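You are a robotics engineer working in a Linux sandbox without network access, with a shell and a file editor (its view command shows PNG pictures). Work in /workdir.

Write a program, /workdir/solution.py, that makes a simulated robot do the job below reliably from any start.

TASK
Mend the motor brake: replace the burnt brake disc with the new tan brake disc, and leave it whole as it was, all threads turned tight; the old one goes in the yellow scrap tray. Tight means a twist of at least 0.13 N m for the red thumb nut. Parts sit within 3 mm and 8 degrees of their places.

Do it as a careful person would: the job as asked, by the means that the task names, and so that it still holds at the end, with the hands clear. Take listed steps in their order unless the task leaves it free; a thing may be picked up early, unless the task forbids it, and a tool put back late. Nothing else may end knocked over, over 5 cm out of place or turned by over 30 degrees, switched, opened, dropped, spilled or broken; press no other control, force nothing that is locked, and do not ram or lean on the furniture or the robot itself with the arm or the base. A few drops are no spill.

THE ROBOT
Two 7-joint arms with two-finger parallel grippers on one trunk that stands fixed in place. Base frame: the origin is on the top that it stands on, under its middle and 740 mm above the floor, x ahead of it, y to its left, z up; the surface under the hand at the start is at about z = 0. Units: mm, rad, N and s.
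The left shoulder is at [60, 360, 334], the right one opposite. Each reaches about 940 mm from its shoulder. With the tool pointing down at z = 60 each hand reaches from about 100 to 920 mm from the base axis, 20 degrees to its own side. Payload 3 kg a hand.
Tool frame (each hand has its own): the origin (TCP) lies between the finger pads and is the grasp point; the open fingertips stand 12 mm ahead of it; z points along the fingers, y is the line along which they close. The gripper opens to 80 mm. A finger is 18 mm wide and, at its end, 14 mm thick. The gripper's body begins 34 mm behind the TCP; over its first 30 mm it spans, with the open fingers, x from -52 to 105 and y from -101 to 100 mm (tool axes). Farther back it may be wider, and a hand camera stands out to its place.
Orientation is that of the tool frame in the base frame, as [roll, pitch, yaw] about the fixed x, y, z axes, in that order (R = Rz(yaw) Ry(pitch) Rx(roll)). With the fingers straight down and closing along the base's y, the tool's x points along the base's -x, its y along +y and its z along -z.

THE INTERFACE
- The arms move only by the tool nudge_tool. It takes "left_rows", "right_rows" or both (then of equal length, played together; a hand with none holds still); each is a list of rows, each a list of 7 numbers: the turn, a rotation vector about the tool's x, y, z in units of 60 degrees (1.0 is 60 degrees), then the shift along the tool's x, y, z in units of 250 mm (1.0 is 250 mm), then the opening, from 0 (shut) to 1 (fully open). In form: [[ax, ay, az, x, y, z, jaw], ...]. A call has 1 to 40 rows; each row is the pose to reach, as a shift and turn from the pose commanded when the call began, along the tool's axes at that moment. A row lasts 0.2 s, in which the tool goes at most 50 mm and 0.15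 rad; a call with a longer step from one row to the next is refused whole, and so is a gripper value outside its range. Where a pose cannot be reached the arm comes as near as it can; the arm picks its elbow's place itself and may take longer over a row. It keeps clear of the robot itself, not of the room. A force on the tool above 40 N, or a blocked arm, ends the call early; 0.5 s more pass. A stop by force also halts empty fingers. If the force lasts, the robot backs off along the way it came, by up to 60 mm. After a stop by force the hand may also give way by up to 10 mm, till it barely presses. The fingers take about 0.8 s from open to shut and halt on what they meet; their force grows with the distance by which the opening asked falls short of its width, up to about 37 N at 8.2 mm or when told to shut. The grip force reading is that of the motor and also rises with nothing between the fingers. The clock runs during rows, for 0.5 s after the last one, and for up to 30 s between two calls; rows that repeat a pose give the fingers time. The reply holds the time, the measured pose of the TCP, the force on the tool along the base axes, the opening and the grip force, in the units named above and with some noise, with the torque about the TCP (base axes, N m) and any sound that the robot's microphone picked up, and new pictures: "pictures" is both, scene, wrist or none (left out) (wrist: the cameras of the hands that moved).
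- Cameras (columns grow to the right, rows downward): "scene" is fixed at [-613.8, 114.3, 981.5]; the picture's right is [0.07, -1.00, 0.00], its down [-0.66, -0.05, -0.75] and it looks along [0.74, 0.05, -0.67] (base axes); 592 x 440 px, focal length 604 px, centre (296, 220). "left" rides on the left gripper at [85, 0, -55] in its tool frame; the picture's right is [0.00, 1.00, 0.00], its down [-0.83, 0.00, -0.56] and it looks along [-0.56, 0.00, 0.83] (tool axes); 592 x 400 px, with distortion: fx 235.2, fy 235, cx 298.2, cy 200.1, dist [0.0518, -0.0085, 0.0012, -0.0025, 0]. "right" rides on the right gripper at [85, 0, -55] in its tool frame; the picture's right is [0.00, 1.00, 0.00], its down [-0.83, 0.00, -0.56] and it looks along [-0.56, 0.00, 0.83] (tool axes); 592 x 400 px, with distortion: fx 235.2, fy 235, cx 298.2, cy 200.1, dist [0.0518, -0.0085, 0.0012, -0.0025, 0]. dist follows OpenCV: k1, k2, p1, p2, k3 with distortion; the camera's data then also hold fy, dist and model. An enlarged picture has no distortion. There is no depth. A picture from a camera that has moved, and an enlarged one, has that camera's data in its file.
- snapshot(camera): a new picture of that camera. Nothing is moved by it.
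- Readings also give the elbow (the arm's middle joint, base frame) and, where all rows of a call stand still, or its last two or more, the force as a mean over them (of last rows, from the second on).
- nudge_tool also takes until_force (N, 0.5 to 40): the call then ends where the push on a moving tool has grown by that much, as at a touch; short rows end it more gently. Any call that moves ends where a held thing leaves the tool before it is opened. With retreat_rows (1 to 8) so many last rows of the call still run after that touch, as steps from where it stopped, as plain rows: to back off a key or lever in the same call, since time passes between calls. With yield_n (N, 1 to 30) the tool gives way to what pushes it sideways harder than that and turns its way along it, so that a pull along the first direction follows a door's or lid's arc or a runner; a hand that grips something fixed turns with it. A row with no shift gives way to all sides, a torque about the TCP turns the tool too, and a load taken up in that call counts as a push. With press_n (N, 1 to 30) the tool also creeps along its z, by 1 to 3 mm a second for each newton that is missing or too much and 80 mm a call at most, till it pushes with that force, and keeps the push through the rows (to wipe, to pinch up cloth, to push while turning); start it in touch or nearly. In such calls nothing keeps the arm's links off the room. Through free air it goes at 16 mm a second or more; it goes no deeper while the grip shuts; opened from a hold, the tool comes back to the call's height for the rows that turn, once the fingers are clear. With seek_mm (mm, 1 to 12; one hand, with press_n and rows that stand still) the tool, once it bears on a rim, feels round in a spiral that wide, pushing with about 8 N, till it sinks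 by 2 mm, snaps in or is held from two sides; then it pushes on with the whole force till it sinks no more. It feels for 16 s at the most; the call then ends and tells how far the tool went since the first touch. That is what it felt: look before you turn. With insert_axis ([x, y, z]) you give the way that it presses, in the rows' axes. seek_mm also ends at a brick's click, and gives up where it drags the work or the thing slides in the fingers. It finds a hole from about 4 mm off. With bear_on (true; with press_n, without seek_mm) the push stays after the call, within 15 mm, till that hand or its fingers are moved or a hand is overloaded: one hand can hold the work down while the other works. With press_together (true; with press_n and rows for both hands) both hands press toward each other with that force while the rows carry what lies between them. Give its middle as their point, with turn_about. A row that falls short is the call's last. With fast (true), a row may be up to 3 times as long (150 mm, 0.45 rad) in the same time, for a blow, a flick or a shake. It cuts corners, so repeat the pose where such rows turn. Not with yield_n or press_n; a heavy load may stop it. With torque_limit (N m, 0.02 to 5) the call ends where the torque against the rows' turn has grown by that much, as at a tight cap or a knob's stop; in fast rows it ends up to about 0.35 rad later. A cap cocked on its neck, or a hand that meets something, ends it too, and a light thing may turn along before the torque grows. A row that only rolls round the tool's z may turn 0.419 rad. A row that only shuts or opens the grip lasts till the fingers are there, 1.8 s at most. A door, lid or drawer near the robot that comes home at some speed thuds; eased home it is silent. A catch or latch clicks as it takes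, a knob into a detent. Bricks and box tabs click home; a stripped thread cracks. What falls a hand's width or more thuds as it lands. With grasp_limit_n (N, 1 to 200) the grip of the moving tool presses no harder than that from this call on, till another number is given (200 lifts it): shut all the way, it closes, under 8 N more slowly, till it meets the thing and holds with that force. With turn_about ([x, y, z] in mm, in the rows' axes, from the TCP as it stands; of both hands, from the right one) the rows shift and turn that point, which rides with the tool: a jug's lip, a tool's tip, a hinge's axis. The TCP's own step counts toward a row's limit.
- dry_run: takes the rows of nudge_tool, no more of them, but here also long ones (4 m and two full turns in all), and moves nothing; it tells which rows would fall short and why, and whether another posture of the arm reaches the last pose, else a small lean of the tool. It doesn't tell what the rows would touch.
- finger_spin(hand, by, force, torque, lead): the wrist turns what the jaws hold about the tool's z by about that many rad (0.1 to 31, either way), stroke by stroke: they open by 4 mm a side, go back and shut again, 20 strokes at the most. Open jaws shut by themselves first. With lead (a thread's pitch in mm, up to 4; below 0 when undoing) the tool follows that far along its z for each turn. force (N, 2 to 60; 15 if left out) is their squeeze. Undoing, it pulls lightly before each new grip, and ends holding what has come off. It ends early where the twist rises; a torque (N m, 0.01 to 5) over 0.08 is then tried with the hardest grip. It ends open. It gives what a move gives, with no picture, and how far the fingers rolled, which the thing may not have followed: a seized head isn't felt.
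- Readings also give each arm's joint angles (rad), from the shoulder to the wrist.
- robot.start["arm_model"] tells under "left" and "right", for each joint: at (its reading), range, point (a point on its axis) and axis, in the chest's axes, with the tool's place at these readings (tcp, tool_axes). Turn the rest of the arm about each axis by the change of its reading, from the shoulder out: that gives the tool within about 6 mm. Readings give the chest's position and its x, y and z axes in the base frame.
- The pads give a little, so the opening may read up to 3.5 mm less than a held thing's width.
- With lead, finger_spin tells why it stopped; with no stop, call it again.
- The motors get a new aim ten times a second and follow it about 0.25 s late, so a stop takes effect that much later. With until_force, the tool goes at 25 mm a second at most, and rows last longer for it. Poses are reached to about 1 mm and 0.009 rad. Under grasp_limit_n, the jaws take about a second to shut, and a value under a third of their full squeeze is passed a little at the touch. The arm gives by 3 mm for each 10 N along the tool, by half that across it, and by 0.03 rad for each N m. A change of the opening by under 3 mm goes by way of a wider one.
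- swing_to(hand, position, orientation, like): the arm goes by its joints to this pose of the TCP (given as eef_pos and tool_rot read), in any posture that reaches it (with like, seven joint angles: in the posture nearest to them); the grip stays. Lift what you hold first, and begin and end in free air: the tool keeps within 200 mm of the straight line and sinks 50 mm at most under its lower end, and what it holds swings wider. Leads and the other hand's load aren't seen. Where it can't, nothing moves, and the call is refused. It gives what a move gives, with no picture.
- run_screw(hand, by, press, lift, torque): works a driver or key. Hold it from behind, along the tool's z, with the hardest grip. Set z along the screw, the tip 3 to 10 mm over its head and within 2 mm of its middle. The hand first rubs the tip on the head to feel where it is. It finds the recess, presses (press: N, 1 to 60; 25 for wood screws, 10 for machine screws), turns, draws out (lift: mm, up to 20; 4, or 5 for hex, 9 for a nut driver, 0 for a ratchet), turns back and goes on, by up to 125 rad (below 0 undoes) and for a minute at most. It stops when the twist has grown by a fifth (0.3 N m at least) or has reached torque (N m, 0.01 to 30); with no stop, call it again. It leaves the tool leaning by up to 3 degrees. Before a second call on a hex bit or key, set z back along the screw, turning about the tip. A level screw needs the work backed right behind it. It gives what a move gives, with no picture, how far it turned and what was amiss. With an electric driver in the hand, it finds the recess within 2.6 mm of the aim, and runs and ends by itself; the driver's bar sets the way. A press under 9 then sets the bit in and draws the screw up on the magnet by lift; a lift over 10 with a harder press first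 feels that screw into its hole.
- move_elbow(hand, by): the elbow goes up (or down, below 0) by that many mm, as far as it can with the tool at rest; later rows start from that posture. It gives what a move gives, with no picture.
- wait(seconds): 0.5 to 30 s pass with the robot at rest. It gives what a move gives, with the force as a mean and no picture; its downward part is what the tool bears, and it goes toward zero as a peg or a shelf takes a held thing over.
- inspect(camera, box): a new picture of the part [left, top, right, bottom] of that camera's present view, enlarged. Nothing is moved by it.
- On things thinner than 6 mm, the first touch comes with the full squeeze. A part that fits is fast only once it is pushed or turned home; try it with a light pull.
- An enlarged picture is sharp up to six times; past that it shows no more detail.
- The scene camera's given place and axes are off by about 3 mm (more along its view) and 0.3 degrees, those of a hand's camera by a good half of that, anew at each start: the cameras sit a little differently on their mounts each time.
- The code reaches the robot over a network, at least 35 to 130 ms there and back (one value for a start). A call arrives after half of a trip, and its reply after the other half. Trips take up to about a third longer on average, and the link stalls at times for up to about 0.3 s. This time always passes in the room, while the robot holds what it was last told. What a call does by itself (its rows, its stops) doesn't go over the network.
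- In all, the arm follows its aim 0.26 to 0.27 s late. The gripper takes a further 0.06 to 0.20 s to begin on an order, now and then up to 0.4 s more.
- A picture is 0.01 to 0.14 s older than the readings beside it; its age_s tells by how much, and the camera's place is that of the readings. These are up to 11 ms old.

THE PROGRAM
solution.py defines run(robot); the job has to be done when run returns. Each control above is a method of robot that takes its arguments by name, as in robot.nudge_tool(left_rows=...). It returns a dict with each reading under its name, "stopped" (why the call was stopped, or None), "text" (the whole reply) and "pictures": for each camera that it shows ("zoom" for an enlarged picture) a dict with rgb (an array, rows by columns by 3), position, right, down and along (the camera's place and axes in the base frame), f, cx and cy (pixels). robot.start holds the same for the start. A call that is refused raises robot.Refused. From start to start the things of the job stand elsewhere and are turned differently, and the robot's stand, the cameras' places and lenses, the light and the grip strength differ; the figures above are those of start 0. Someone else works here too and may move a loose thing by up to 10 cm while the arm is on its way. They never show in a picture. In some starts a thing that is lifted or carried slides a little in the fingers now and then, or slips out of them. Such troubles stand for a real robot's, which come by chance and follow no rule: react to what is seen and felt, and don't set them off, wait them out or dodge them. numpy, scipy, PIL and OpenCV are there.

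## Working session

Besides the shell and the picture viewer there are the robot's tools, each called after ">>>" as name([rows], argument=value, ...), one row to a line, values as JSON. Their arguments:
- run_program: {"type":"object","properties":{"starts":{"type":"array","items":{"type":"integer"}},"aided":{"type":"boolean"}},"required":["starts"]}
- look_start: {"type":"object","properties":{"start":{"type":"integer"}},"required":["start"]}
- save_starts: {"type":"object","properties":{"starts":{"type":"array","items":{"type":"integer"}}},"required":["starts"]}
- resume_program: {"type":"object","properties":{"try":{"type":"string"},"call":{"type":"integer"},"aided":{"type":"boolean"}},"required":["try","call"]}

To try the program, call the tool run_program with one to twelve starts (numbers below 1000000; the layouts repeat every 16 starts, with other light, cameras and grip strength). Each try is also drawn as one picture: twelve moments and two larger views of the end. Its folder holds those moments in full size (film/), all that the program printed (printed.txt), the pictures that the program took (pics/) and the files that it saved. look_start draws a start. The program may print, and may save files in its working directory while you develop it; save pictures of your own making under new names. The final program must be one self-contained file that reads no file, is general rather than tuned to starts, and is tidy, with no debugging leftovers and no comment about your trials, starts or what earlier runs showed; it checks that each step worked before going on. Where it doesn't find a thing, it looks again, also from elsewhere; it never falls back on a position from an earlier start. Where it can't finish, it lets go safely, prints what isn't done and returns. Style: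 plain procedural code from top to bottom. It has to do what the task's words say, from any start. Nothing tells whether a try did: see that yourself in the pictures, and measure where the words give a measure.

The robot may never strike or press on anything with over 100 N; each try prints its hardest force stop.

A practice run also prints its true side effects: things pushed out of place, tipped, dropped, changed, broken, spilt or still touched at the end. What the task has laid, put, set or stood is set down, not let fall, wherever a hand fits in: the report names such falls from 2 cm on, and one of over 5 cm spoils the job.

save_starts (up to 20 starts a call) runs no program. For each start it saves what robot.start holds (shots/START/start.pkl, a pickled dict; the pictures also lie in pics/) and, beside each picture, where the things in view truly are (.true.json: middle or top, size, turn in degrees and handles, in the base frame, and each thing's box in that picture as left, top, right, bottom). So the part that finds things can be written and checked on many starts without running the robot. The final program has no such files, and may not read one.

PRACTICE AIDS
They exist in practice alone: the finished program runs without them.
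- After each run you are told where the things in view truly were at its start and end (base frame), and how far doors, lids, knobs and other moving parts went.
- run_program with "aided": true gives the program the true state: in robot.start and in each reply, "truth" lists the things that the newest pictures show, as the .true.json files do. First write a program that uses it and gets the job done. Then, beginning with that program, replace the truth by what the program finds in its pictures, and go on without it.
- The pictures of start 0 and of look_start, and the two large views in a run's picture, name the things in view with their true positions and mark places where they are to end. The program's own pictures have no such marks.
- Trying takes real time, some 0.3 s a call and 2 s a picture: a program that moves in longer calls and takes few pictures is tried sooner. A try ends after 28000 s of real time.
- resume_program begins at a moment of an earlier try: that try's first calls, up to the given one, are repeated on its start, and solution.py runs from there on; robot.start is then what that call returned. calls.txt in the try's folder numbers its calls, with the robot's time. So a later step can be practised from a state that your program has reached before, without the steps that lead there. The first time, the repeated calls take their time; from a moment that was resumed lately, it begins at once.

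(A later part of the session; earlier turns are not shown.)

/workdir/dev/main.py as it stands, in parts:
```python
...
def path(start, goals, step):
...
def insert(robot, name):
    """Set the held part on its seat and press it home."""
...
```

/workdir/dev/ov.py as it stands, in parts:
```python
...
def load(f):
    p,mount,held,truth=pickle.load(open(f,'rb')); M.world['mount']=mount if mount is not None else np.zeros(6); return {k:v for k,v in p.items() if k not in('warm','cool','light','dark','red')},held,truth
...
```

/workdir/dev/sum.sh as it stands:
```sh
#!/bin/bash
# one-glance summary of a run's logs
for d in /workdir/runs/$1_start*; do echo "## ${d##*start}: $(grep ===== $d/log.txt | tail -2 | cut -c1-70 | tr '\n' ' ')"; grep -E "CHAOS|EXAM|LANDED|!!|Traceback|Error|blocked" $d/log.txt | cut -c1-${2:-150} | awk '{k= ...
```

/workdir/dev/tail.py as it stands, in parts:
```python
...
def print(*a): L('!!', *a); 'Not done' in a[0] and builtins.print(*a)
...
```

```bash
cd /workdir; dev/sum.sh 032 220 30
```

```text
## 0:  498 852.7 ===== 13 refit nut 1 real 1511 wall 114  793 1557.6 ===== end real 2608 wall 114 
 60 77.9 CHAOS wheel at [293.4 187.2 155.8 0.63 -0. ] off axis 1
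 64 81.0 LANDED wheel [([289.0, 191.0, 124.0], -130.0, 40)]
 64 81.0 !! take off the code wheel: the wheel slipped out of the fingers
 80 100.8 EXAM wheel [294. 188. 99.] 66 3 -> (([288.5, 190.8, 124.6]), 40) true [([289.0, 191.0, 124.0], 40)] 3s
 107 143.4 EXAM wheel [404. 26. 8.] 25 3 -> (([404. , 26.6, 9. ]), 0) true [([404.0, 26.0, 9.0], 0)] 3s
 144 245.3 CHAOS nut 1 at [327.13 138.08 139.2 2.94 0. ] off axis 60
 148 248.9 LANDED nut 1 [([338.0, -56.0, 7.0], 126.0, 180), ([306.0, 235.0, 98.0], -135.0, 0), ([246.0, 175.0, 98.0], -135.0, 0)]
 148 248.9 !! take off nut 1: the nut 1 slipped out of the fingers
 165 270.2 EXAM nut [338. -54. 7.] 25 3 -> (([338.4, -55. , 3.8]), 1) true [([338.0, -56.0, 7.0], 180)] 3s
 259 509.6 CHAOS plate at [312.14 244.93 159.3 2.48 0. ] off axis 60
 263 513.2 LANDED plate [([316.0, 234.0, 89.0], -142.0, 14)]
 263 513.2 !! take off the pressure plate: the plate slipped out of the fingers
 278 531.7 EXAM plate [294. 188. 99.] 66 3 -> (([307.9, 243.2, 88.6]), 14) true [([316.0, 234.0, 89.0], 14)] 3s
 330 583.1 EXAM plate [350. 359. 8.] 25 3 -> (([351.7, 359. , 10. ]), 1) true [([355.0, 347.0, 9.0], 0)] 3s
 368 638.8 EXAM burnt [205. -2. 14.] 25 3 -> (([204.4, -2.3, 13.5]), 1) true [([204.0, -3.0, 14.0], 0)] 3s
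 386 664.5 EXAM disc [362. 114. 10.] 25 3 -> (([359.4, 115.8, 9.7]), 0) true [([360.0, 115.0, 10.0], 0)] 3s
 405 691.6 EXAM disc [359. 116. 10.] 25 3 -> (([359.5, 115.8, 10.1]), 0) true [([360.0, 115.0, 10.0], 0)] 3s
 413 706.5 CHAOS disc at [369.51 -50.86 128.4 0.68 -0.36] off axis 250
 417 712.8 LANDED disc [([348.0, -54.0, 20.0], 105.0, 24)]
 417 712.8 !! fit the new disc: the disc slipped out of the fingers
 434 734.4 EXAM disc [356. -48. 10.] 25 3 -> (([347.5, -53.1, 20. ]), 24) true [([348.0, -54.0, 20.0], 24)] 3s
 461 777.2 EXAM disc [ 376. -126. 10.] 25 3 -> (([ 376.1, -125.7, 9.7]), 0) true [([376.0, -126.0, 10.0], 0)] 3s
 506 863.7 CHAOS nut 1 at [331.05 100.38 117.81 2.13 0. ] off axis 95
 510 867.6 LANDED nut 1 [([330.0, 97.0, 7.0], 128.0, 180), ([322.0, 43.0, 7.0], -126.0, 0), ([169.0, 116.0, 7.0], -149.0, 0)]
 510 867.6 !! refit nut 1: the nut 1 slipped out of the fingers
 525 886.1 EXAM nut [330. 97. 7.] 25 3 -> (([329.6, 97.2, 3.7]), 2) true [([330.0, 97.0, 7.0], 180)] 3s
 538 905.8 CHAOS nut 1 at [333.2 92.1 39.3 1.98 -0.48] off axis 104
 542 909.4 LANDED nut 1 [([330.0, 95.0, 7.0], 126.0, 180), ([322.0, 43.0, 7.0], -126.0, 0), ([169.0, 116.0, 7.0], -149.0, 0)]
 542 909.4 !! refit nut 1: the nut 1 slipped out of the fingers
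 557 928.4 EXAM nut [329. 100. 7.] 25 3 -> (([330.4, 95.9, 3.6]), 2) true [([330.0, 95.0, 7.0], 180)] 3s
## 10:  103 130.5 ===== 5 take off nut 1 real 291 wall 253  206 316.4 ===== end real 686 wall 113 
 59 73.1 CHAOS wheel at [223.2 117.2 156.2 0.71 0. ] off axis 0
 63 75.9 LANDED wheel [([223.0, 117.0, 118.0], -135.0, 0)]
 63 75.9 !! take off the code wheel: the wheel slipped out of the fingers
 79 95.1 EXAM wheel [223. 117. 99.] 66 3 -> (([223.1, 117. , 117.8]), 1) true [([223.0, 117.0, 118.0], 0)] 4s
 103 130.5 EXAM wheel [313. -9. 8.] 25 3 -> (([313.9, -9.1, 8.8]), 0) true [([313.0, -10.0, 9.0], 0)] 3s
 140 228.3 CHAOS nut 1 at [281.85 79.35 138.9 2.94 -0. ] off axis 70
 144 231.3 LANDED nut 1 [([450.0, 35.0, 10.0], 28.0, 90), ([235.0, 164.0, 98.0], -135.0, 0), ([175.0, 104.0, 98.0], -135.0, 0)]
 144 231.3 !! take off nut 1: the nut 1 slipped out of the fingers
 161 251.6 EXAM nut [223. 117. 98.] 66 3 -> None true [([235.0, 164.0, 98.0], 0), ([175.0, 104.0, 98.0], 0)] 3s
 185 276.4 EXAM nut [453. 34. 7.] 25 3 -> (([450.6, 35.8, 10.1]), 95) true [([450.0, 35.0, 10.0], 90)] 3s
 195 295.9 > 10 {} stopped in row 8 the arm was blocked (forearm on something o [380.6, 62.0, 90.9] F [0.5, -1.0, -0.1] T 0.02 [177.0] w 18.8
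 195 299.1 !! take off nut 1: the hand met something on its way
 197 299.1 > 10 {} stopped in row 4 the arm was blocked (forearm on something o [379.4, 63.2, 89.6] F [-0.1, 0.1, 0.6] T 0.01 [-178.0] w 18.8
 197 301.7 !! take off nut 1: the hand met something on its way
 199 301.7 > 10 {} stopped in row 3 the arm was blocked (forearm on something o [378.1, 63.7, 88.7] F [0.0, 0.4, -0.1] T 0.03 [-175.0] w 18.8
 199 304.2 !! take off nut 1: the hand met something on its way
 201 304.2 > 10 {} stopped in row 4 the arm was blocked (forearm on something o [375.9, 64.4, 85.8] F [0.8, 0.2, 0.0] T 0.02 [-171.0] w 18.8
 201 307.1 !! take off nut 1: the hand met something on its way
 201 307.1 !! Not done: take off nut 1
## 11:  280 518.2 ===== 8 take off the pressure plate real 1096 wall 201  467 698.6 ===== end real 1385 wall 201 
 22 28.5 CHAOS cover at [493.14 242.73 159.3 1.38 -0. ] off axis 299
 26 31.5 LANDED cover [([223.0, 117.0, 113.0], -130.0, 0)]
 26 31.5 !! take off the cover: the cover slipped out of the fingers
 42 48.5 EXAM cover [223. 115. 115.] 66 3 -> (([221.6, 117. , 108.7]), 2) true [([223.0, 117.0, 113.0], 0)] 2s
 65 81.1 EXAM cover [491. 243. 40.] 25 3 -> (([492.4, 243.6, 38.2]), 0) true [([492.0, 243.0, 40.0], 0)] 1s
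 93 115.8 CHAOS wheel at [222.6 116.4 155.7 0.71 0. ] off axis 1
 97 118.6 LANDED wheel [([223.0, 116.0, 118.0], -135.0, 0)]
 97 118.6 !! take off the code wheel: the wheel slipped out of the fingers
 112 135.8 EXAM wheel [221. 117. 99.] 66 3 -> (([221.4, 116.6, 118.1]), 1) true [([223.0, 116.0, 118.0], 0)] 4s
 136 172.9 EXAM wheel [314. -10. 8.] 25 3 -> (([311.5, -9.5, 8.6]), 1) true [([313.0, -10.0, 9.0], 0)] 3s
 217 383.8 CHAOS nut 2 at [295.88 172.23 139.5 2.64 -0. ] off axis 93
 221 387.4 LANDED nut 2 [([369.0, 115.0, 7.0], -115.0, 0), ([295.0, 172.0, 7.0], -25.0, 0), ([175.0, 104.0, 98.0], -135.0, 0)]
 221 387.4 !! take off nut 2: the nut 2 slipped out of the fingers
 237 405.7 EXAM nut [292. 172. 7.] 25 3 -> (([294. , 172.3, 7.5]), 3) true [([295.0, 172.0, 7.0], 0)] 3s
 286 527.8 CHAOS plate at [243.14 165.66 159.1 2.54 0. ] off axis 54
 290 531.4 LANDED plate [([256.0, 272.0, 9.0], 163.0, 180)]
 290 531.4 !! take off the pressure plate: the plate slipped out of the fingers
 306 550.0 EXAM plate [221. 117. 99.] 66 3 -> None true [] 3s
 349 585.8 EXAM plate [253. 260. 8.] 25 3 -> (([250.5, 259.8, 22.7]), 1) true [([256.0, 272.0, 9.0], 180)] 3s
 354 597.2 !! take off the pressure plate: the fingers did not close on the plate
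 384 617.9 EXAM plate [250. 260. 23.] 25 3 -> (([250.5, 260. , 22.4]), 1) true [([256.0, 272.0, 9.0], 180)] 3s
 389 629.2 !! take off the pressure plate: the fingers did not close on the plate
 421 649.9 EXAM plate [250. 260. 22.] 25 3 -> (([250.7, 260. , 22.2]), 1) true [([256.0, 272.0, 9.0], 180)] 3s
 426 661.7 !! take off the pressure plate: the fingers did not close on the plate
 458 682.5 EXAM plate [251. 260. 22.] 25 3 -> (([250.8, 259.9, 22.5]), 1) true [([256.0, 272.0, 9.0], 180)] 3s
 463 694.0 !! take off the pressure plate: the fingers did not close on the plate
 465 696.8 !! Not done: take off the pressure plate
## 12:  185 286.0 ===== 6 take off nut 2 real 687 wall 241  329 590.2 ===== end real 1310 wall 151 
 59 75.9 CHAOS wheel at [233.15 89.03 216.1 0.82 0. ] off axis 28
 63 79.5 LANDED wheel [([282.0, -150.0, 9.0], 117.0, 0)]
 63 79.5 !! take off the code wheel: the wheel slipped out of the fingers
 78 95.7 EXAM wheel [223. 116. 99.] 66 3 -> None true [] 3s
 103 121.1 EXAM wheel [ 282. -152. 8.] 25 3 -> (([ 282.6, -151.2, 8. ]), 1) true [([282.0, -150.0, 9.0], 0)] 3s
 140 222.9 CHAOS nut 1 at [258.2 81.5 189.45 3.19 -0. ] off axis 49
 144 226.4 LANDED nut 1 [([236.0, 88.0, 103.0], -142.0, 132), ([235.0, 164.0, 98.0], -135.0, 0), ([175.0, 104.0, 98.0], -135.0, 0)]
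 144 226.4 !! take off nut 1: the nut 1 slipped out of the fingers
 161 246.5 EXAM nut [223. 116. 98.] 66 3 -> (([235.6, 88.6, 100.2]), 44) true [([236.0, 88.0, 103.0], 132), ([235.0, 164.0, 98.0], 0), ([175.0, 104.0, 98.0], 0)] 3s
 185 286.0 EXAM nut [276. -10. 7.] 25 3 -> (([277.7, -7.1, 4.2]), 2) true [([278.0, -6.0, 7.0], 180)] 3s
 221 387.5 CHAOS nut 2 at [234.19 102.36 154.4 1.77 0. ] off axis 17
 225 393.8 LANDED nut 2 [([278.0, -6.0, 7.0], -180.0, 180), ([44.0, 777.0, -717.0], 109.0, 90), ([175.0, 104.0, 98.0], -135.0, 0)]
 225 393.8 !! take off nut 2: the nut 2 slipped out of the fingers
 241 412.0 EXAM nut [223. 116. 98.] 66 3 -> (([174.6, 103.1, 96.8]), 54) true [([175.0, 104.0, 98.0], 0)] 3s
 249 450.7 !! take off nut 2: the hand met something on its way
 253 473.7 LANDED nut 2 [([278.0, -6.0, 7.0], -180.0, 180), ([-17.0, 786.0, -730.0], -164.0, 51), ([175.0, 104.0, 98.0], -144.0, 0)]
 253 473.7 !! take off nut 2: the nut 2 slipped out of the fingers
 270 496.2 EXAM nut [180. 100. 100.] 25 3 -> (([174.7, 103.5, 88.5]), 12) true [([175.0, 104.0, 98.0], 0)] 3s
 281 535.6 LANDED nut 2 [([278.0, -6.0, 7.0], -180.0, 180), ([-17.0, 786.0, -730.0], -164.0, 51), ([175.0, 104.0, 98.0], -125.0, 0)]
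 281 535.6 !! take off nut 2: the nut 2 slipped out of the fingers
 297 554.4 EXAM nut [173. 104. 89.] 25 3 -> None true [([175.0, 104.0, 98.0], 0)] 3s
 312 572.5 EXAM nut [223. 116. 98.] 66 3 -> None true [([175.0, 104.0, 98.0], 0)] 3s
 325 585.8 !! take off nut 2: the nut 2 is nowhere to be seen
 327 588.6 !! Not done: take off nut 2
## 13:  722 834.2 ===== 12 refit the pressure plate real 2038 wall 183  842 1006.3 ===== end real 2273 wall 156 
 26 31.1 CHAOS cover at [417.61 -74.05 211.59 1.31 0. ] off axis 289
 30 36.1 LANDED cover [([370.0, 0.0, 40.0], 164.0, 0)]
 30 36.1 !! take off the cover: the cover slipped out of the fingers
 45 53.1 EXAM cover [372. -6. 40.] 25 3 -> (([371.3, -0.4, 38.1]), 0) true [([370.0, 0.0, 40.0], 0)] 2s
 218 441.7 CHAOS plate at [320.87 187.96 158.7 0.64 0. ] off axis 28
 222 444.9 LANDED plate [([296.0, 178.0, 114.0], -134.0, 0)]
 222 444.9 !! take off the pressure plate: the plate slipped out of the fingers
 238 463.1 EXAM plate [293. 188. 99.] 66 3 -> (([286.5, 186.2, 114. ]), 0) true [([296.0, 178.0, 114.0], 0)] 3s
 263 501.1 EXAM plate [483. 185. 8.] 25 3 -> (([483.6, 185.9, 9.6]), 1) true [([495.0, 179.0, 9.0], 0)] 3s
 279 524.3 CHAOS burnt disc at [293.9 188.5 118.6 0.99 0. ] off axis 1
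 283 529.0 LANDED burnt disc [([293.0, 187.0, 88.0], -135.0, 0)]
 283 529.0 !! put the burnt disc in the tray: the burnt disc slipped out of the fingers
 298 546.0 EXAM burnt [293. 188. 100.] 66 3 -> (([292. , 187.6, 86.9]), 1) true [([293.0, 187.0, 88.0], 0)] 3s
 322 582.9 EXAM burnt [ 412. -163. 10.] 25 3 -> (([ 411.6, -161.8, 9.2]), 1) true [([412.0, -162.0, 10.0], 0)] 2s
 351 626.7 EXAM burnt [197. 33. 13.] 25 3 -> (([196.3, 33. , 13.1]), 1) true [([197.0, 33.0, 14.0], 0)] 3s
 357 636.9 !! fit the new disc: the hand met something over the disc
 614 742.0 EXAM disc [ 96. 212. 10.] 25 3 -> (([ 95.3, 211.4, 9.2]), 1) true [([96.0, 211.0, 10.0], 0)] 3s
 682 767.3 CHAOS disc at [ 412.35 -163.8 78.6  1.99 -0.12] off axis 371
 686 774.0 LANDED disc [([414.0, -168.0, 10.0], 180.0, 0)]
 686 774.0 !! fit the new disc: the disc slipped out of the fingers
 703 794.6 EXAM disc [ 414. -168. 10.] 25 3 -> (([ 413.6, -167.4, 9.2]), 1) true [([414.0, -168.0, 10.0], 0)] 3s
 730 845.2 CHAOS plate at [348.18 187.4 169.  3.34 0. ] off axis 55
 734 853.6 LANDED plate [([548.0, 205.0, 9.0], 164.0, 180)]
 734 853.6 !! refit the pressure plate: the plate slipped out of the fingers
 750 873.0 EXAM plate [293. 188. 99.] 66 3 -> None true [] 3s
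 776 901.4 EXAM plate [545. 194. 8.] 25 3 -> (([543.2, 193.2, 21.7]), 0) true [([548.0, 205.0, 9.0], 180)] 3s
 781 913.2 !! refit the pressure plate: the fingers did not close on the plate
 795 930.7 EXAM plate [543. 193. 22.] 25 3 -> (([543.9, 193.2, 21.7]), 1) true [([548.0, 205.0, 9.0], 180)] 3s
 800 942.1 !! refit the pressure plate: the fingers did not close on the plate
 814 959.4 EXAM plate [544. 193. 22.] 25 3 -> (([543.6, 193.5, 21.7]), 1) true [([548.0, 205.0, 9.0], 180)] 3s
## 14:  14 13.6 ===== 2 take off the cover real 39 wall 291  142 143.6 ===== end real 354 wall 291 
 24 30.2 LANDED cover [([442.0, 224.0, 40.0], 2.0, 180)]
 24 30.2 !! take off the cover: the cover slipped out of the fingers
 40 47.9 EXAM cover [224. 118. 115.] 66 3 -> None true [] 2s
 53 59.6 !! take off the cover: the cover is nowhere to be seen
 68 73.9 EXAM cover [224. 118. 115.] 66 3 -> None true [] 2s
 81 85.6 !! take off the cover: the cover is nowhere to be seen
 97 101.5 EXAM cover [224. 118. 115.] 66 3 -> None true [] 2s
 110 113.3 !! take off the cover: the cover is nowhere to be seen
 125 127.7 EXAM cover [224. 118. 115.] 66 3 -> None true [] 2s
 138 139.5 !! take off the cover: the cover is nowhere to be seen
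 140 142.0 !! Not done: take off the cover
## 2:  337 632.9 ===== 8 take off the pressure plate real 1233 wall 242  489 792.2 ===== end real 1450 wall 157 
 26 32.9 CHAOS cover at [293.8 188.6 258.8 1.34 -0.01] off axis 0
 30 36.5 LANDED cover [([284.0, 184.0, 114.0], -136.0, 5)]
 30 36.5 !! take off the cover: the cover slipped out of the fingers
 45 53.0 EXAM cover [294. 189. 115.] 66 3 -> (([285.1, 184.5, 114. ]), 4) true [([284.0, 184.0, 114.0], 5)] 2s
 71 92.8 EXAM cover [ 403. -118. 40.] 25 3 -> (([ 403.3, -117.6, 38.4]), 0) true [([403.0, -119.0, 40.0], 0)] 2s
 99 129.9 CHAOS wheel at [316.21 268.26 155.8 0.61 0. ] off axis 85
 103 134.3 LANDED wheel [([387.0, 195.0, 14.0], 156.0, 16)]
 103 134.3 !! take off the code wheel: the wheel slipped out of the fingers
 119 153.9 EXAM wheel [293. 186. 99.] 66 3 -> None true [([387.0, 195.0, 14.0], 16)] 3s
 145 183.1 EXAM wheel [386. 193. 8.] 25 3 -> (([386.7, 193.5, 14.2]), 15) true [([387.0, 195.0, 14.0], 16)] 3s
 170 223.2 EXAM wheel [329. 52. 8.] 25 3 -> (([328.7, 51.7, 8.7]), 0) true [([328.0, 53.0, 9.0], 0)] 3s
 250 436.0 CHAOS nut 2 at [343.82 216.91 138.6 1.25 0. ] off axis 59
 254 441.6 LANDED nut 2 [([349.0, 323.0, 7.0], -135.0, 0), ([341.0, 217.0, 85.0], -138.0, 0), ([246.0, 175.0, 98.0], -135.0, 0)]
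 254 441.6 !! take off nut 2: the nut 2 slipped out of the fingers
 269 460.3 EXAM nut [293. 186. 98.] 66 3 -> (([341.5, 216. , 85.5]), 5) true [([341.0, 217.0, 85.0], 0), ([246.0, 175.0, 98.0], 0)] 3s
 292 513.1 EXAM nut [430. 179. 7.] 25 3 -> (([431.1, 176.8, 7.8]), 3) true [([431.0, 178.0, 7.0], 0)] 3s
 343 642.6 CHAOS plate at [362.93 230.23 159.1 2.28 0. ] off axis 82
 347 647.0 LANDED plate [([357.0, 245.0, 9.0], 19.0, 180)]
 347 647.0 !! take off the pressure plate: the plate slipped out of the fingers
 388 673.4 EXAM plate [348. 251. 8.] 25 3 -> (([353.5, 255.6, 22. ]), 1) true [([357.0, 245.0, 9.0], 180)] 3s
 393 685.5 !! take off the pressure plate: the fingers did not close on the plate
 418 707.3 EXAM plate [353. 256. 22.] 25 3 -> (([353.4, 255.3, 21.6]), 2) true [([357.0, 245.0, 9.0], 180)] 3s
 423 719.1 !! take off the pressure plate: the fingers did not close on the plate
 450 741.3 EXAM plate [353. 255. 22.] 25 3 -> (([353.5, 255.4, 21.6]), 1) true [([357.0, 245.0, 9.0], 180)] 3s
 455 753.2 !! take off the pressure plate: the fingers did not close on the plate
 480 774.9 EXAM plate [353. 256. 22.] 25 3 -> (([353.2, 256.3, 22.7]), 3) true [([357.0, 245.0, 9.0], 180)] 3s
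 485 787.0 !! take off the pressure plate: the fingers did not close on the plate
 487 790.3 !! Not done: take off the pressure plate
## 3:  112 148.4 ===== 5 take off nut 1 real 323 wall 198  274 399.2 ===== end real 824 wall 165 
 22 30.3 CHAOS cover at [223.1 115.5 167.77 1.33 0. ] off axis 1
 26 33.0 LANDED cover [([223.0, 117.0, 113.0], -135.0, 0)]
 26 33.0 !! take off the cover: the cover slipped out of the fingers
 42 51.7 EXAM cover [223. 116. 115.] 66 3 -> (([222.4, 117.1, 112.5]), 1) true [([223.0, 117.0, 113.0], 0)] 2s
 67 91.0 EXAM cover [421. 288. 40.] 25 3 -> (([420.2, 288.2, 39.6]), 0) true [([421.0, 288.0, 40.0], 0)] 2s
 94 127.2 CHAOS wheel at [244.48 29.93 231.1 0.95 -0. ] off axis 90
 98 132.4 LANDED wheel [([246.0, 31.0, 9.0], -114.0, 0)]
 98 132.4 !! take off the code wheel: the wheel slipped out of the fingers
 112 148.4 EXAM wheel [245. 30. 8.] 25 3 -> (([245.5, 31.3, 8.2]), 1) true [([246.0, 31.0, 9.0], 0)] 3s
 148 249.3 CHAOS nut 1 at [260.53 40.29 258.7 2.42 0. ] off axis 86
 152 255.8 LANDED nut 1 [([431.0, 172.0, 10.0], -48.0, 56), ([235.0, 164.0, 98.0], -135.0, 0), ([175.0, 104.0, 98.0], -135.0, 0)]
 152 255.8 !! take off nut 1: the nut 1 slipped out of the fingers
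 168 274.9 EXAM nut [222. 117. 98.] 66 3 -> None true [([235.0, 164.0, 98.0], 0), ([175.0, 104.0, 98.0], 0)] 4s
 184 291.7 !! take off nut 1: the nut 1 is nowhere to be seen
 199 308.1 EXAM nut [222. 117. 98.] 66 3 -> None true [([235.0, 164.0, 98.0], 0), ([175.0, 104.0, 98.0], 0)] 3s
 215 324.1 !! take off nut 1: the nut 1 is nowhere to be seen
 230 340.6 EXAM nut [222. 117. 98.] 66 3 -> None true [([235.0, 164.0, 98.0], 0), ([175.0, 104.0, 98.0], 0)] 3s
 246 356.8 !! take off nut 1: the nut 1 is nowhere to be seen
 261 372.9 EXAM nut [222. 117. 98.] 66 3 -> (([174.9, 102.9, 100.7]), 115) true [([235.0, 164.0, 98.0], 0), ([175.0, 104.0, 98.0], 0)] 3s
 270 394.6 !! take off nut 1: the hand met something over the nut 1
 272 397.3 !! Not done: take off nut 1
## 5:  14 15.0 ===== 2 take off the cover real 37 wall 238  253 285.6 ===== end real 609 wall 238 
 25 31.5 CHAOS cover at [418.72 62.06 212.  1.4 -0. ] off axis 196
 29 36.0 LANDED cover [([416.0, 60.0, 44.0], -89.0, 4)]
 29 36.0 !! take off the cover: the cover slipped out of the fingers
 44 53.1 EXAM cover [418. 61. 40.] 25 3 -> None true [([416.0, 60.0, 44.0], 4)] 1s
 57 69.0 EXAM cover [225. 93. 115.] 66 3 -> None true [] 2s
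 82 95.8 EXAM cover [415. 61. 40.] 25 3 -> None true [([416.0, 60.0, 44.0], 4)] 2s
 82 95.8 !! take off the cover: the cover is nowhere to be seen
 98 113.2 EXAM cover [420. 60. 40.] 25 3 -> None true [([416.0, 60.0, 44.0], 4)] 2s
 113 131.6 EXAM cover [225. 93. 115.] 66 3 -> None true [] 1s
 138 158.1 EXAM cover [415. 61. 40.] 25 3 -> None true [([416.0, 60.0, 44.0], 4)] 2s
 138 158.1 !! take off the cover: the cover is nowhere to be seen
 154 175.2 EXAM cover [420. 60. 40.] 25 3 -> None true [([416.0, 60.0, 44.0], 4)] 1s
 169 193.6 EXAM cover [225. 93. 115.] 66 3 -> None true [] 1s
 194 219.9 EXAM cover [415. 61. 40.] 25 3 -> None true [([416.0, 60.0, 44.0], 4)] 1s
 194 219.9 !! take off the cover: the cover is nowhere to be seen
 210 236.9 EXAM cover [420. 60. 40.] 25 3 -> None true [([416.0, 60.0, 44.0], 4)] 1s
 224 254.1 EXAM cover [225. 93. 115.] 66 3 -> None true [] 1s
 249 280.5 EXAM cover [415. 61. 40.] 25 3 -> None true [([416.0, 60.0, 44.0], 4)] 2s
 249 280.5 !! take off the cover: the cover is nowhere to be seen
 251 284.0 !! Not done: take off the cover
## 6:  606 961.9 ===== 14 refit nut 2 real 1790 wall 158  726 1135.6 ===== end real 2013 wall 158 
 145 294.8 CHAOS nut 2 at [325.19 126.1 153.8 2.27 0. ] off axis 70
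 149 298.4 LANDED nut 2 [([385.0, 80.0, 7.0], 118.0, 0), ([373.0, 6.0, 7.0], 174.0, 0), ([246.0, 175.0, 98.0], -135.0, 0)]
 149 298.4 !! take off nut 2: the nut 2 slipped out of the fingers
 164 315.7 EXAM nut [374. 6. 7.] 25 3 -> (([372.5, 6.1, 6.9]), 3) true [([373.0, 6.0, 7.0], 0)] 3s
 202 418.1 CHAOS nut 3 at [303.05 93.57 137.8 3. -0. ] off axis 95
 206 422.7 LANDED nut 3 [([385.0, 80.0, 7.0], 118.0, 0), ([373.0, 6.0, 7.0], 174.0, 0), ([304.0, 93.0, 7.0], -114.0, 0)]
 206 422.7 !! take off nut 3: the nut 3 slipped out of the fingers
 222 441.4 EXAM nut [302. 94. 7.] 25 3 -> (([303. , 93.8, 6.6]), 1) true [([304.0, 93.0, 7.0], 0)] 3s
 251 483.5 CHAOS burnt disc at [237.75 173.27 159.2 1.21 -0. ] off axis 57
 255 488.6 LANDED burnt disc [([246.0, 175.0, 88.0], -122.0, 0)]
 255 488.6 !! put the burnt disc in the tray: the burnt disc slipped out of the fingers
 285 517.9 EXAM burnt [ 23. 122. 10.] 25 3 -> None true [] 3s
 355 556.9 EXAM burnt [ 46. 189. 10.] 25 3 -> None true [] 2s
 369 575.0 EXAM burnt [293. 188. 100.] 66 3 -> (([246. , 175. , 88.5]), 2) true [([246.0, 175.0, 88.0], 0)] 3s
 420 621.4 EXAM burnt [340. 331. 10.] 25 3 -> (([339.7, 331.4, 9.4]), 1) true [([340.0, 330.0, 10.0], 0)] 3s
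 450 668.5 EXAM burnt [ 99. 139. 13.] 25 3 -> (([ 98.1, 138.7, 13.8]), 2) true [([98.0, 138.0, 14.0], 0)] 3s
 466 692.0 EXAM disc [373. 241. 10.] 25 3 -> (([371.3, 241. , 10.1]), 0) true [([372.0, 241.0, 10.0], 0)] 3s
 473 704.7 CHAOS disc at [373.3 242.4 102.05 0.56 0.3 ] off axis 97
 477 707.6 LANDED disc [([370.0, 240.0, 10.0], -140.0, 0)]
 477 707.6 !! fit the new disc: the disc slipped out of the fingers
 493 728.5 EXAM disc [370. 240. 10.] 25 3 -> (([370.1, 240. , 10.2]), 1) true [([370.0, 240.0, 10.0], 0)] 3s
 509 752.0 EXAM disc [370. 240. 10.] 25 3 -> (([370.1, 240.1, 10.4]), 1) true [([370.0, 240.0, 10.0], 0)] 3s
 612 970.9 !! refit nut 2: the hand met something over the nut 2
 627 988.0 EXAM nut [373. 6. 7.] 25 3 -> (([372.4, 6.9, 7.1]), 5) true [([373.0, 6.0, 7.0], 0)] 3s
 633 1000.4 !! refit nut 2: the hand met something over the nut 2
 649 1020.6 EXAM nut [373. 6. 7.] 25 3 -> (([372.3, 6.8, 6.9]), 2) true [([373.0, 6.0, 7.0], 0)] 3s
 656 1035.7 !! refit nut 2: the hand met something over the nut 2
 671 1053.2 EXAM nut [373. 7. 7.] 25 3 -> (([372.5, 7. , 6.9]), 3) true [([373.0, 6.0, 7.0], 0)] 3s
 677 1065.7 !! refit nut 2: the hand met something over the nut 2
 693 1085.5 EXAM nut [373. 7. 7.] 25 3 -> (([372.5, 6.9, 6.9]), 2) true [([373.0, 6.0, 7.0], 0)] 2s
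## 7:  264 513.3 ===== 8 take off the pressure plate real 1110 wall 168  362 662.2 ===== end real 1302 wall 168 
 21 28.9 CHAOS cover at [484.03 -54.89 212.39 1.32 -0.01] off axis 307
 25 34.2 LANDED cover [([495.0, -57.0, 40.0], -137.0, 0)]
 25 34.2 !! take off the cover: the cover slipped out of the fingers
 40 52.0 EXAM cover [496. -60. 40.] 25 3 -> (([496.3, -59.4, 39.7]), 1) true [([495.0, -57.0, 40.0], 0)] 1s
 110 196.9 CHAOS nut 1 at [340.66 143.82 138.1 3.08 0.01] off axis 64
 114 199.9 LANDED nut 1 [([328.0, 153.0, 104.0], -73.0, 0), ([306.0, 235.0, 98.0], -135.0, 0), ([246.0, 175.0, 98.0], -135.0, 0)]
 114 199.9 !! take off nut 1: the nut 1 slipped out of the fingers
 130 219.7 EXAM nut [294. 187. 98.] 66 3 -> (([329.1, 152.6, 104.5]), 6) true [([328.0, 153.0, 104.0], 0), ([306.0, 235.0, 98.0], 0), ([246.0, 175.0, 98.0], 0)] 3s
 141 244.4 CHAOS nut 1 at [367.2 125.43 139.4 3.15 0. ] off axis 96
 145 247.6 LANDED nut 1 [([363.0, 87.0, 7.0], -60.0, 180), ([306.0, 235.0, 98.0], -135.0, 0), ([246.0, 175.0, 98.0], -135.0, 0)]
 145 247.6 !! take off nut 1: the nut 1 slipped out of the fingers
 162 270.3 EXAM nut [364. 86. 7.] 25 3 -> (([363.3, 86.9, 3.9]), 2) true [([363.0, 87.0, 7.0], 180)] 3s
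 198 371.8 CHAOS nut 2 at [401.94 268.98 94.6 3.16 0.01] off axis 135
 202 376.6 LANDED nut 2 [([363.0, 87.0, 7.0], -60.0, 180), ([400.0, 268.0, 7.0], -2.0, 0), ([246.0, 175.0, 98.0], -135.0, 0)]
 202 376.6 !! take off nut 2: the nut 2 slipped out of the fingers
 221 397.9 EXAM nut [400. 268. 7.] 25 3 -> (([400.9, 267.4, 7.5]), 2) true [([400.0, 268.0, 7.0], 0)] 3s
 270 522.9 CHAOS plate at [375.85 187.49 159.5 2.46 0. ] off axis 82
 274 526.8 LANDED plate [([427.0, 184.0, 9.0], -15.0, 180)]
 274 526.8 !! take off the pressure plate: the plate slipped out of the fingers
 289 544.1 EXAM plate [430. 197. 8.] 25 3 -> (([431.3, 195.7, 22.2]), 1) true [([427.0, 184.0, 9.0], 180)] 3s
 295 558.8 !! take off the pressure plate: the fingers did not close on the plate
 310 576.9 EXAM plate [431. 196. 22.] 25 3 -> (([431.1, 195.9, 22. ]), 1) true [([427.0, 184.0, 9.0], 180)] 3s
 316 592.0 !! take off the pressure plate: the fingers did not close on the plate
 331 609.4 EXAM plate [431. 196. 22.] 25 3 -> (([431.2, 195.9, 22.1]), 1) true [([427.0, 184.0, 9.0], 180)] 3s
 337 624.5 !! take off the pressure plate: the fingers did not close on the plate
 352 642.6 EXAM plate [431. 196. 22.] 25 3 -> (([431.4, 196. , 22. ]), 2) true [([427.0, 184.0, 9.0], 180)] 3s
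 358 657.0 !! take off the pressure plate: the fingers did not close on the plate
 360 660.3 !! Not done: take off the pressure plate
## 8:  146 300.6 ===== 7 take off nut 3 real 696 wall 263  306 532.8 ===== end real 1106 wall 193 
 183 399.3 CHAOS nut 3 at [268.78 125.93 139.1 2.96 -0. ] off axis 66
 187 404.0 LANDED nut 3 [([358.0, 61.0, 7.0], -115.0, 0), ([376.0, 305.0, 7.0], -13.0, 0), ([1293.0, 1260.0, -730.0], 49.0, 90)]
 187 404.0 !! take off nut 3: the nut 3 slipped out of the fingers
 203 422.6 EXAM nut [293. 188. 98.] 66 3 -> None true [] 4s
 216 437.2 !! take off nut 3: the nut 3 is nowhere to be seen
 232 454.3 EXAM nut [293. 188. 98.] 66 3 -> None true [] 3s
 245 468.5 !! take off nut 3: the nut 3 is nowhere to be seen
 260 484.0 EXAM nut [293. 188. 98.] 66 3 -> None true [] 3s
 273 497.8 !! take off nut 3: the nut 3 is nowhere to be seen
 289 514.2 EXAM nut [293. 188. 98.] 66 3 -> None true [] 4s
 302 528.4 !! take off nut 3: the nut 3 is nowhere to be seen
 304 531.2 !! Not done: take off nut 3
```

```bash
cd /workdir; grep -n -A400 "===== 13" runs/032_start0/log.txt | cut -c1-190 | sed -n 22,95p
```

```text
221- 542 909.4 LANDED nut 1 [([330.0, 95.0, 7.0], 126.0, 180), ([322.0, 43.0, 7.0], -126.0, 0), ([169.0, 116.0, 7.0], -149.0, 0)]
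222- 542 909.4 !! refit nut 1: the nut 1 slipped out of the fingers
223- 548 918.8 approach (([328.53, 156.64, 170.56, 1.58, 0.4 ]), 'q', ([ 0.8, 0.5, 0.4, 1.7, -0.4, 1.3, -0.2]), '')
224- 552 922.9 approach (([366.57, 74.15, 173.97, 2.54, -0.2 ]), 'q', ([ 0.2, 0.3, 0.7, 2.3, 0.1, 0.7, -1.7]), '')
225- 556 928.4 approach (([289.69, 76.87, 173.97, 0.53, -0.2 ]), 'q', ([ 0.6, 0.1, 0.5, 2.5, -0.3, 0.4, 0.8]), '')
226- 557 928.4 EXAM nut [329. 100. 7.] 25 3 -> (([330.4, 95.9, 3.6]), 2) true [([330.0, 95.0, 7.0], 180)] 3s
227- 561 936.3 elbow [251.5, -281.8, 582.6] -> [219.3, -254.1, 602.0] tcp [ 0.5 -0.5 -0.4]
228- 563 939.6 elbow [277.3, -281.3, 565.0] -> [209.4, -226.0, 590.3] tcp [ 0. -0.2 -0.4]
229- 563 941.4 approach (([331.69, 93.6 , 17.3 , 1.99, -0.48]), 'q', ([ 0.5, 0.4, 0.5, 2.3, 1. , 0.3, -1.9]), '')
230- 564 941.4 fit_outline [331.95 92.98 0. ] [ 0. 0. -0.01] 0.78
231- 567 944.4 approach (([333.28, 90.55, 17.3 , 2.07, -0.48]), 'q', ([ 0.5, 0.4, 0.5, 2.3, 0.9, 0.3, -2. ]), '')
232- 568 944.4 fit_outline [332.33 92.99 0. ] [ 0. 0. -0.01] 0.8
233- 570 949.3 grasp ('nut 1', ([ 5.92, -0. , 16.53]), (-0.48), 18.6, 37.3, [-0.1, -0.7, 0.2])
234- 574 955.1 elbow [2.6, -86.8, 504.6] -> [167.9, -188.0, 587.2] tcp [0.3 0.2 0.1]
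235- 575 959.0 approach (([436.66, 88.83, 17.4 , 0.07, -0.48]), 'q', ([ 1.2, 0.6, -0.3, 2.2, -1. , 0.2, 1.8]), ('HELD', 'nut 1', ([ 2.6, -0.2, 0.8]), 180, 18.6))
236- 577 960.8 > 15 {'until_force': 3} stopped in row 8 touch was asked; the commanded pose now lie [436.3, 89.0, 17.2] F [1.1, -1.0, 1.2] T -0.03 [] w 18.6
237- 577 963.0 lower (True_, (-0.19986910847834594))
238- 584 971.8 elbow [289.8, -263.5, 543.6] -> [211.0, -185.8, 569.0] tcp [0.5 0.7 0.2]
239- 584 973.6 approach (([438.55, 89.14, 14.5 , 1.83, 0. ]), 'q', ([ 0.8, 0.5, 0. , 2.1, -0. , 0.6, -0.9]), '')
240- 585 973.6 fit_outline [442.28 87.86 0. ] [ -0.  -0. -114.98] 0.66
241- 588 976.3 approach (([442.28, 87.86, 14.5 , 1.82, 0. ]), 'q', ([ 0.8, 0.5, 0. , 2.1, -0. , 0.5, -0.9]), '')
242- 589 976.3 fit_outline [442.24 87.82 0. ] [ -0.  -0. -114.98] 0.66
243- 591 981.3 grasp ('nut 1', ([-0.21, -0. , 14.6 ]), (0.0), 19.1, 36.9, [-0.3, 0.7, -0.4])
244- 593 984.2 approach (([328.31, 152.95, 111.84, 1.82, 0. ]), 'q', ([ 1. , 0.4, 0.1, 2.1, -0.1, 0.7, -0.7]), ('HELD', 'nut 1', ([0.2, 1.5, 0.4]), 179, 19.1))
245- 595 985.5 > 10 {'until_force': 4} stopped in row 6 touch was asked; the commanded pose now lie [327.8, 152.0, 118.4] F [-0.2, 0.2, 0.7] T 0.02 [11.0] w 19.1
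246- 596 987.3 > 5 {'press_n': 10, 'seek_mm': 4} stopped in row 5 it sank and bears again, or is held from tw [328.4, 151.2, 105.6] F [-0.6, 0.6, 1.2] T 0.01 [12.0] w 19.1
247- 596 990.4 feel_in [ 0.09 -1.75 -6.24 0. -0.01]
248- 602 1009.3 comes_off (True, [-0.2, 0.4, 0.2])
249- 603 1009.3 > 6 {'until_force': 3} stopped in row 3 touch was asked; the commanded pose now lie [327.6, 153.1, 110.7] F [-1.1, -0.3, 0.2] T 0.01 [6.0] w 18.8
250- 609 1029.1 comes_off (False_, [-1.3, -2.7, -1.7])
251- 669 1212.1 !! refit nut 1: nut 1 does not run down
252- 675 1221.0 approach (([328.25, 153.16, 105.5 , 3.18, 0. ]), 'q', ([ 0.6, 0.4, 0.5, 2.1, -0.3, 0.7, -1.9]), '')
253- 681 1240.0 comes_off (True, [0.2, -0.8, -0.8])
254- 682 1240.0 > 6 {'until_force': 3} stopped in row 3 touch was asked; the commanded pose now lie [328.0, 153.8, 105.2] F [0.2, -0.5, 1.8] T -0.02 [-127.0] w 18.9
255- 688 1260.5 comes_off (True, [-0.4, -0.3, 0.4])
256- 689 1260.5 > 6 {'until_force': 3} stopped in row 3 touch was asked; the commanded pose now lie [328.4, 152.9, 111.0] F [0.2, -0.6, 0.1] T -0.03 [-125.0] w 18.5
257- 695 1280.8 comes_off (True, [-0.9, -0.2, 0.2])
258- 696 1280.8 > 6 {'until_force': 3} stopped in row 3 touch was asked; the commanded pose now lie [327.9, 153.4, 111.1] F [0.0, 1.0, 0.4] T -0.01 [-124.0] w 18.5
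259- 702 1301.0 comes_off (True, [-1.0, -0.2, 0.3])
260- 703 1301.0 > 6 {'until_force': 3} stopped in row 3 touch was asked; the commanded pose now lie [328.2, 152.9, 111.2] F [-0.6, -0.2, -0.1] T 0.03 [-126.0] w 18.4
261- 703 1302.2 !! refit nut 1: nut 1 does not take the thread
262- 709 1311.0 approach (([328.25, 153.16, 111.7 , 3.18, 0. ]), 'q', ([ 0.4, 0.5, 0.7, 2.1, -0.4, 0.7, -1.8]), '')
263- 715 1330.1 comes_off (True, [0.0, -0.1, 0.0])
264- 716 1330.1 > 6 {'until_force': 3} stopped in row 4 touch was asked; the commanded pose now lie [327.9, 153.1, 111.1] F [-1.0, 0.7, 1.4] T -0.02 [-129.0] w 18.5
265- 722 1350.8 comes_off (True, [-0.2, 0.3, -0.7])
266- 723 1350.8 > 6 {'until_force': 3} stopped in row 3 touch was asked; the commanded pose now lie [328.1, 153.4, 111.2] F [0.0, -0.1, -0.1] T 0.0 [-121.0] w 18.3
267- 729 1371.3 comes_off (False_, [1.2, 0.1, 0.8])
268- 789 1552.4 !! refit nut 1: nut 1 does not run down
269- 791 1555.5 !! Not done: refit nut 1
270- 793 1557.6 ===== end real 2608 wall 114
```

```bash
cd /workdir; grep -A14 "===== 14" runs/032_start6/log.txt | cut -c1-220; echo; grep -A50 "===== 11" runs/032_start13/log.txt | cut -c1-200 | awk '{k=$0; sub(/^ *[0-9]+ [0-9.]+ /,"",k); k=substr(k,1,20); if(k!=p) print; p=k}' | head -20; echo; sed -n '/ 185 276.4/,$p' runs/032_start10/log.txt | cut -c1-250 | head -12; ls runs/032_start6 | head -80 | tr '\n' ' '
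```

```text
 606 961.9 ===== 14 refit nut 2 real 1790 wall 158
 610 967.2 approach (([372.2 , 5.83, 14.5 , 2.43, 0. ]), 'q', ([ 0.5, 0.3, 0.3, 2.4, -0.2, 0.4, -1.4]), '')
 611 967.2 fit_outline [372.65 6.17 0. ] [ 0. 0. -0.28] 0.97
 612 967.2 > 16 {'until_force': 4} stopped in row 15 touch was asked; the commanded pose now li [372.3, 5.0, 24.8] F [-0.7, -0.8, 1.7] T -0.03 [174.0] w 26.4
 612 970.9 !! refit nut 2: the hand met something over the nut 2
 618 979.0 approach (([382.19, 62. , 170.56, 1.4 , 0.4 ]), 'q', ([ 0.6, 0.4, 0.4, 2. , -0.3, 1.2, -0.2]), '')
 622 982.6 approach (([402.14, -28.61, 173.97, 2.27, -0.2 ]), 'q', ([ 0.2, 0.1, 0.5, 2.5, 0.3, 0.6, -1.8]), '')
 626 988.0 approach (([329.87, -9.65, 173.97, 0.35, -0.2 ]), 'q', ([-0.2, -0.2, 1.2, 2.7, 0.1, 0.4, 0.5]), '')
 627 988.0 EXAM nut [373. 6. 7.] 25 3 -> (([372.4, 6.9, 7.1]), 5) true [([373.0, 6.0, 7.0], 0)] 3s
 631 995.6 elbow [70.5, -147.2, 578.1] -> [113.9, -173.6, 599.7] tcp [0.3 0.3 0.4]
 631 996.8 approach (([372.58, 7.5 , 14.5 , -0.62, 0. ]), 'q', ([-1.6, -0.4, 2.6, 2.4, 0.5, 0.4, 1.1]), '')
 632 996.8 fit_outline [372.55 6.5 0. ] [ 0. 0. -0.47] 0.98
 633 996.8 > 16 {'until_force': 4} stopped in row 14 touch was asked; the commanded pose now li [372.8, 6.8, 28.8] F [-0.7, -0.6, -0.4] T -0.01 [175.0] w 27.5
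 633 1000.4 !! refit nut 2: the hand met something over the nut 2
 639 1007.6 elbow [233.0, -332.7, 607.5] -> [158.8, -273.7, 633.5] tcp [ 0.1 -0.1 0.2]

 351 626.7 ===== 11 fit the new disc real 1282 wall 183
 355 635.2 approach (([ 97.6 , 210.2 , 21. , 1.15, 0. ]), 'q', ([ 0.9, 0.6, 0.6, 2.1, -0.5, 0.6, 0.7]), '')
 356 635.2 fit_outline [ 95.35 211.57 0. ] [0. 0. 0.] 0.99
 356 635.2 square_turn 4.292678
 357 636.9 !! fit the new disc: the hand met something over the disc
 361 641.4 dry row 12, 13, 14, 15, 16, 17, 18, 19, 20, 21, 22, 23, 24, 25, 26, 27, 28, 29, 30 (row 12: the
 367 652.5 elbow [209.4, -195.8, 570.9] -> [211.0, -193.5, 571.4] tcp [0.1 0. 0.4]
 367 653.4 approach (([ 43.1 , 189.74, 182.05, 3.54, 0.4 ]), 'q', ([ 0.5, 0.6, 1.3, 2.2, -1.2, 1.1, -1. ]), '')
 369 653.4 dry row 2, 3, 4, 5, 6, 7, 8, 9, 10, 11, 12, 13, 14, 15, 16, 17, 18, 19, 20 (row 2: the arm woul

 185 276.4 EXAM nut [453. 34. 7.] 25 3 -> (([450.6, 35.8, 10.1]), 95) true [([450.0, 35.0, 10.0], 90)] 3s
 189 285.4 approach (([450.28, 36.31, 16.1 , -0.96, -0.1 ]), 'q', ([ 0.9, 0.5, -0.1, 2.2, -0.1, 0.5, 1.9]), '')
 191 290.0 grasp ('nut 1', ([6.68, 0. , 4.58]), (-1.75), 18.8, 43.3, [-0.3, 1.0, -0.8])
 195 295.9 > 10 {} stopped in row 8 the arm was blocked (forearm on something o [380.6, 62.0, 90.9] F [0.5, -1.0, -0.1] T 0.02 [177.0] w 18.8
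 195 299.1 !! take off nut 1: the hand met something on its way
 197 299.1 > 10 {} stopped in row 4 the arm was blocked (forearm on something o [379.4, 63.2, 89.6] F [-0.1, 0.1, 0.6] T 0.01 [-178.0] w 18.8
 197 301.7 !! take off nut 1: the hand met something on its way
 199 301.7 > 10 {} stopped in row 3 the arm was blocked (forearm on something o [378.1, 63.7, 88.7] F [0.0, 0.4, -0.1] T 0.03 [-175.0] w 18.8
 199 304.2 !! take off nut 1: the hand met something on its way
 201 304.2 > 10 {} stopped in row 4 the arm was blocked (forearm on something o [375.9, 64.4, 85.8] F [0.8, 0.2, 0.0] T 0.02 [-171.0] w 18.8
 201 307.1 !! take off nut 1: the hand met something on its way
 201 307.1 !! Not done: take off nut 1
calls.txt exam_0164.pkl exam_0222.pkl exam_0285.pkl exam_0355.pkl exam_0369.pkl exam_0420.pkl exam_0450.pkl exam_0466.pkl exam_0493.pkl exam_0509.pkl exam_0627.pkl exam_0649.pkl exam_0671.pkl exam_0693.pkl film film.png log.txt pic_0000.pkl pic_0006.pkl pic_0009.pkl pic_0012.pkl pic_0015.pkl pic_0019.pkl pic_0034.pkl pic_0038.pkl pic_0042.pkl pic_0046.pkl pic_0050.pkl pic_0152.pkl pic_0156.pkl pic_0160.pkl pic_0164.pkl pic_0209.pkl pic_0214.pkl pic_0218.pkl pic_0222.pkl pic_0239.pkl pic_0242.pkl pic_0245.pkl pic_0258.pkl pic_0262.pkl pic_0268.pkl pic_0285.pkl pic_0325.pkl pic_0332.pkl pic_0355.pkl pic_0361.pkl pic_0365.pkl pic_0369.pkl pic_0411.pkl pic_0416.pkl pic_0420.pkl pic_0424.pkl pic_0430.pkl pic_0442.pkl pic_0446.pkl pic_0450.pkl pic_0459.pkl pic_0463.pkl pic_0466.pkl pic_0480.pkl pic_0485.pkl pic_0489.pkl pic_0493.pkl pic_0501.pkl pic_0505.pkl pic_0509.pkl pic_0526.pkl pic_0545.pkl pic_0563.pkl pic_0611.pkl pic_0619.pkl pic_0623.pkl pic_0627.pkl pic_0632.pkl pic_0641.pkl pic_0645.pkl pic_0649.pkl pic_0655.pkl 
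```

```bash
cd /workdir; python3 dev/ov.py 3 runs/032_start6/pic_0611.pkl runs/032_start6/pic_0619.pkl runs/032_start6/pic_0623.pkl runs/032_start3/pic_0152.pkl runs/032_start5/pic_0036.pkl runs/032_start13/pic_0356.pkl 2>&1 | tail -1; ls runs/032_start3/pic* runs/032_start5/pic_00[34]* | xargs -n1 basename | tr '\n' ' '; python3 - <<'E'
import sys; sys.path.insert(0,'/workdir/dev')
from ov import *
p,h,t=load('/workdir/runs/032_start6/pic_0619.pkl')
for x in t: print(x)
E
```

```text
FileNotFoundError: [Errno 2] No such file or directory: 'runs/032_start3/pic_0152.pkl'
pic_0000.pkl pic_0006.pkl pic_0009.pkl pic_0012.pkl pic_0015.pkl pic_0019.pkl pic_0029.pkl pic_0033.pkl pic_0037.pkl pic_0042.pkl pic_0059.pkl pic_0063.pkl pic_0067.pkl pic_0072.pkl pic_0076.pkl pic_0080.pkl pic_0084.pkl pic_0088.pkl pic_0101.pkl pic_0105.pkl pic_0108.pkl pic_0112.pkl pic_0155.pkl pic_0159.pkl pic_0164.pkl pic_0168.pkl pic_0173.pkl pic_0176.pkl pic_0179.pkl pic_0184.pkl pic_0187.pkl pic_0191.pkl pic_0195.pkl pic_0199.pkl pic_0204.pkl pic_0207.pkl pic_0210.pkl pic_0215.pkl pic_0218.pkl pic_0222.pkl pic_0226.pkl pic_0230.pkl pic_0235.pkl pic_0238.pkl pic_0241.pkl pic_0246.pkl pic_0249.pkl pic_0253.pkl pic_0257.pkl pic_0261.pkl pic_0032.pkl pic_0036.pkl pic_0040.pkl pic_0044.pkl pic_0049.pkl pics: 000_left.json 000_left.png 000_right.json 000_right.png 000_scene.json 000_scene.png 007_right.json 007_right.png 010_right.json 010_right.png 014_right.json 014_right.png 017_right.json 017_right.png 022_zoom.json 022_zoom.png 031_scene.json 031_scene.png 034_right.json 034_right.png 039_zoom.json 039_zoom.png 043_zoom.json 043_zoom.png 049_zoom.json 049_zoom.png 071_zoom.json 071_zoom.png 076_zoom.json 076_zoom.png 081_zoom.json 081_zoom.png 088_zoom.json 088_zoom.png 092_zoom.json 092_zoom.png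 097_zoom.json 097_zoom.png 102_zoom.json 102_zoom.png 106_zoom.json 106_zoom.png 119_scene.json 119_scene.png 122_right.json 122_right.png 126_zoom.json 126_zoom.png 130_zoom.json 130_zoom.png 135_zoom.json 135_zoom.png 182_scene.json 182_scene.png 185_right.json 185_right.png 189_zoom.json 189_zoom.png 194_zoom.json 194_zoom.png 199_zoom.json 199_zoom.png 204_right.json 204_right.png 208_right.json 208_right.png 211_right.json 211_right.png 216_right.json 216_right.png 219_right.json 219_right.png 223_zoom.json 223_zoom.png 228_zoom.json 228_zoom.png 232_zoom.json 232_zoom.png 237_right.json 237_right.png 241_right.json 241_right.png 244_right.json 244_right.png 249_right.json 249_right.png 252_right.json 252_right.png 256_zoom.json 256_zoom.png 260_zoom.json 260_zoom.png 265_zoom.json 265_zoom.png 270_right.json 270_right.png 273_right.json 273_right.png 276_right.json 276_right.png 282_right.json 282_right.png 285_right.json 285_right.png 289_zoom.json 289_zoom.png 293_zoom.json 293_zoom.png 297_zoom.json 297_zoom.png {'name': 'tan brake disc', 'centre': [294.0, 187.0, 88.0], 'size': [56.0, 56.0, 19.0], 'yaw': 135.0, 'tilt': 0, 'foot_top_z': [78.0, 97.0]}
{'name': 'pressure plate', 'centre': [297.0, 200.0, 95.0], 'size': [103.0, 91.0, 17.0], 'yaw': -15.0, 'tilt': 0, 'foot_top_z': [86.0, 103.0]}
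{'name': 'red thumb nut', 'centre': [328.0, 153.0, 98.0], 'size': [20.0, 20.0, 14.0], 'yaw': 171.0, 'tilt': 0, 'foot_top_z': [91.0, 105.0]}
{'name': 'red thumb nut', 'centre': [373.0, 6.0, 7.0], 'size': [20.0, 20.0, 14.0], 'yaw': 174.0, 'tilt': 0, 'foot_top_z': [0.0, 14.0]}
{'name': 'red thumb nut', 'centre': [304.0, 93.0, 7.0], 'size': [20.0, 20.0, 14.0], 'yaw': -114.0, 'tilt': 0, 'foot_top_z': [0.0, 14.0]}
{'name': 'code wheel', 'centre': [447.0, 169.0, 9.0], 'size': [48.0, 48.0, 17.0], 'yaw': 142.0, 'tilt': 0, 'foot_top_z': [0.0, 17.0]}
{'name': 'brake cover', 'centre': [402.0, -119.0, 40.0], 'size': [135.0, 135.0, 79.0], 'yaw': -142.0, 'tilt': 0, 'foot_top_z': [0.0, 79.0]}
{'name': 'burnt brake disc', 'centre': [98.0, 138.0, 14.0], 'size': [56.0, 56.0, 19.0], 'yaw': 22.0, 'tilt': 0, 'foot_top_z': [4.0, 23.0]}
{'name': 'brk scrap', 'top': [93.0, 137.0, 4.0], 'size': [134.0, 114.0], 'yaw': 160.0}
{'name': 'wing nut', 'centre': [356.0, -17.0, 10.0], 'size': [38.0, 12.0, 19.0], 'yaw': -146.0, 'tilt': 0, 'foot_top_z': [0.0, 19.0]}
{'name': 'leaflet', 'centre': [635.0, 96.0, 133.0], 'size': [420.0, 193.0, 265.0], 'yaw': -141.0, 'tilt': 0, 'foot_top_z': [0.0, 265.0]}
{'name': 'yellow scrap tray', 'centre': [93.0, 137.0, 15.0], 'size': [140.0, 120.0, 30.0], 'yaw': 160.0, 'tilt': 0, 'foot_top_z': [0.0, 30.0]}
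```

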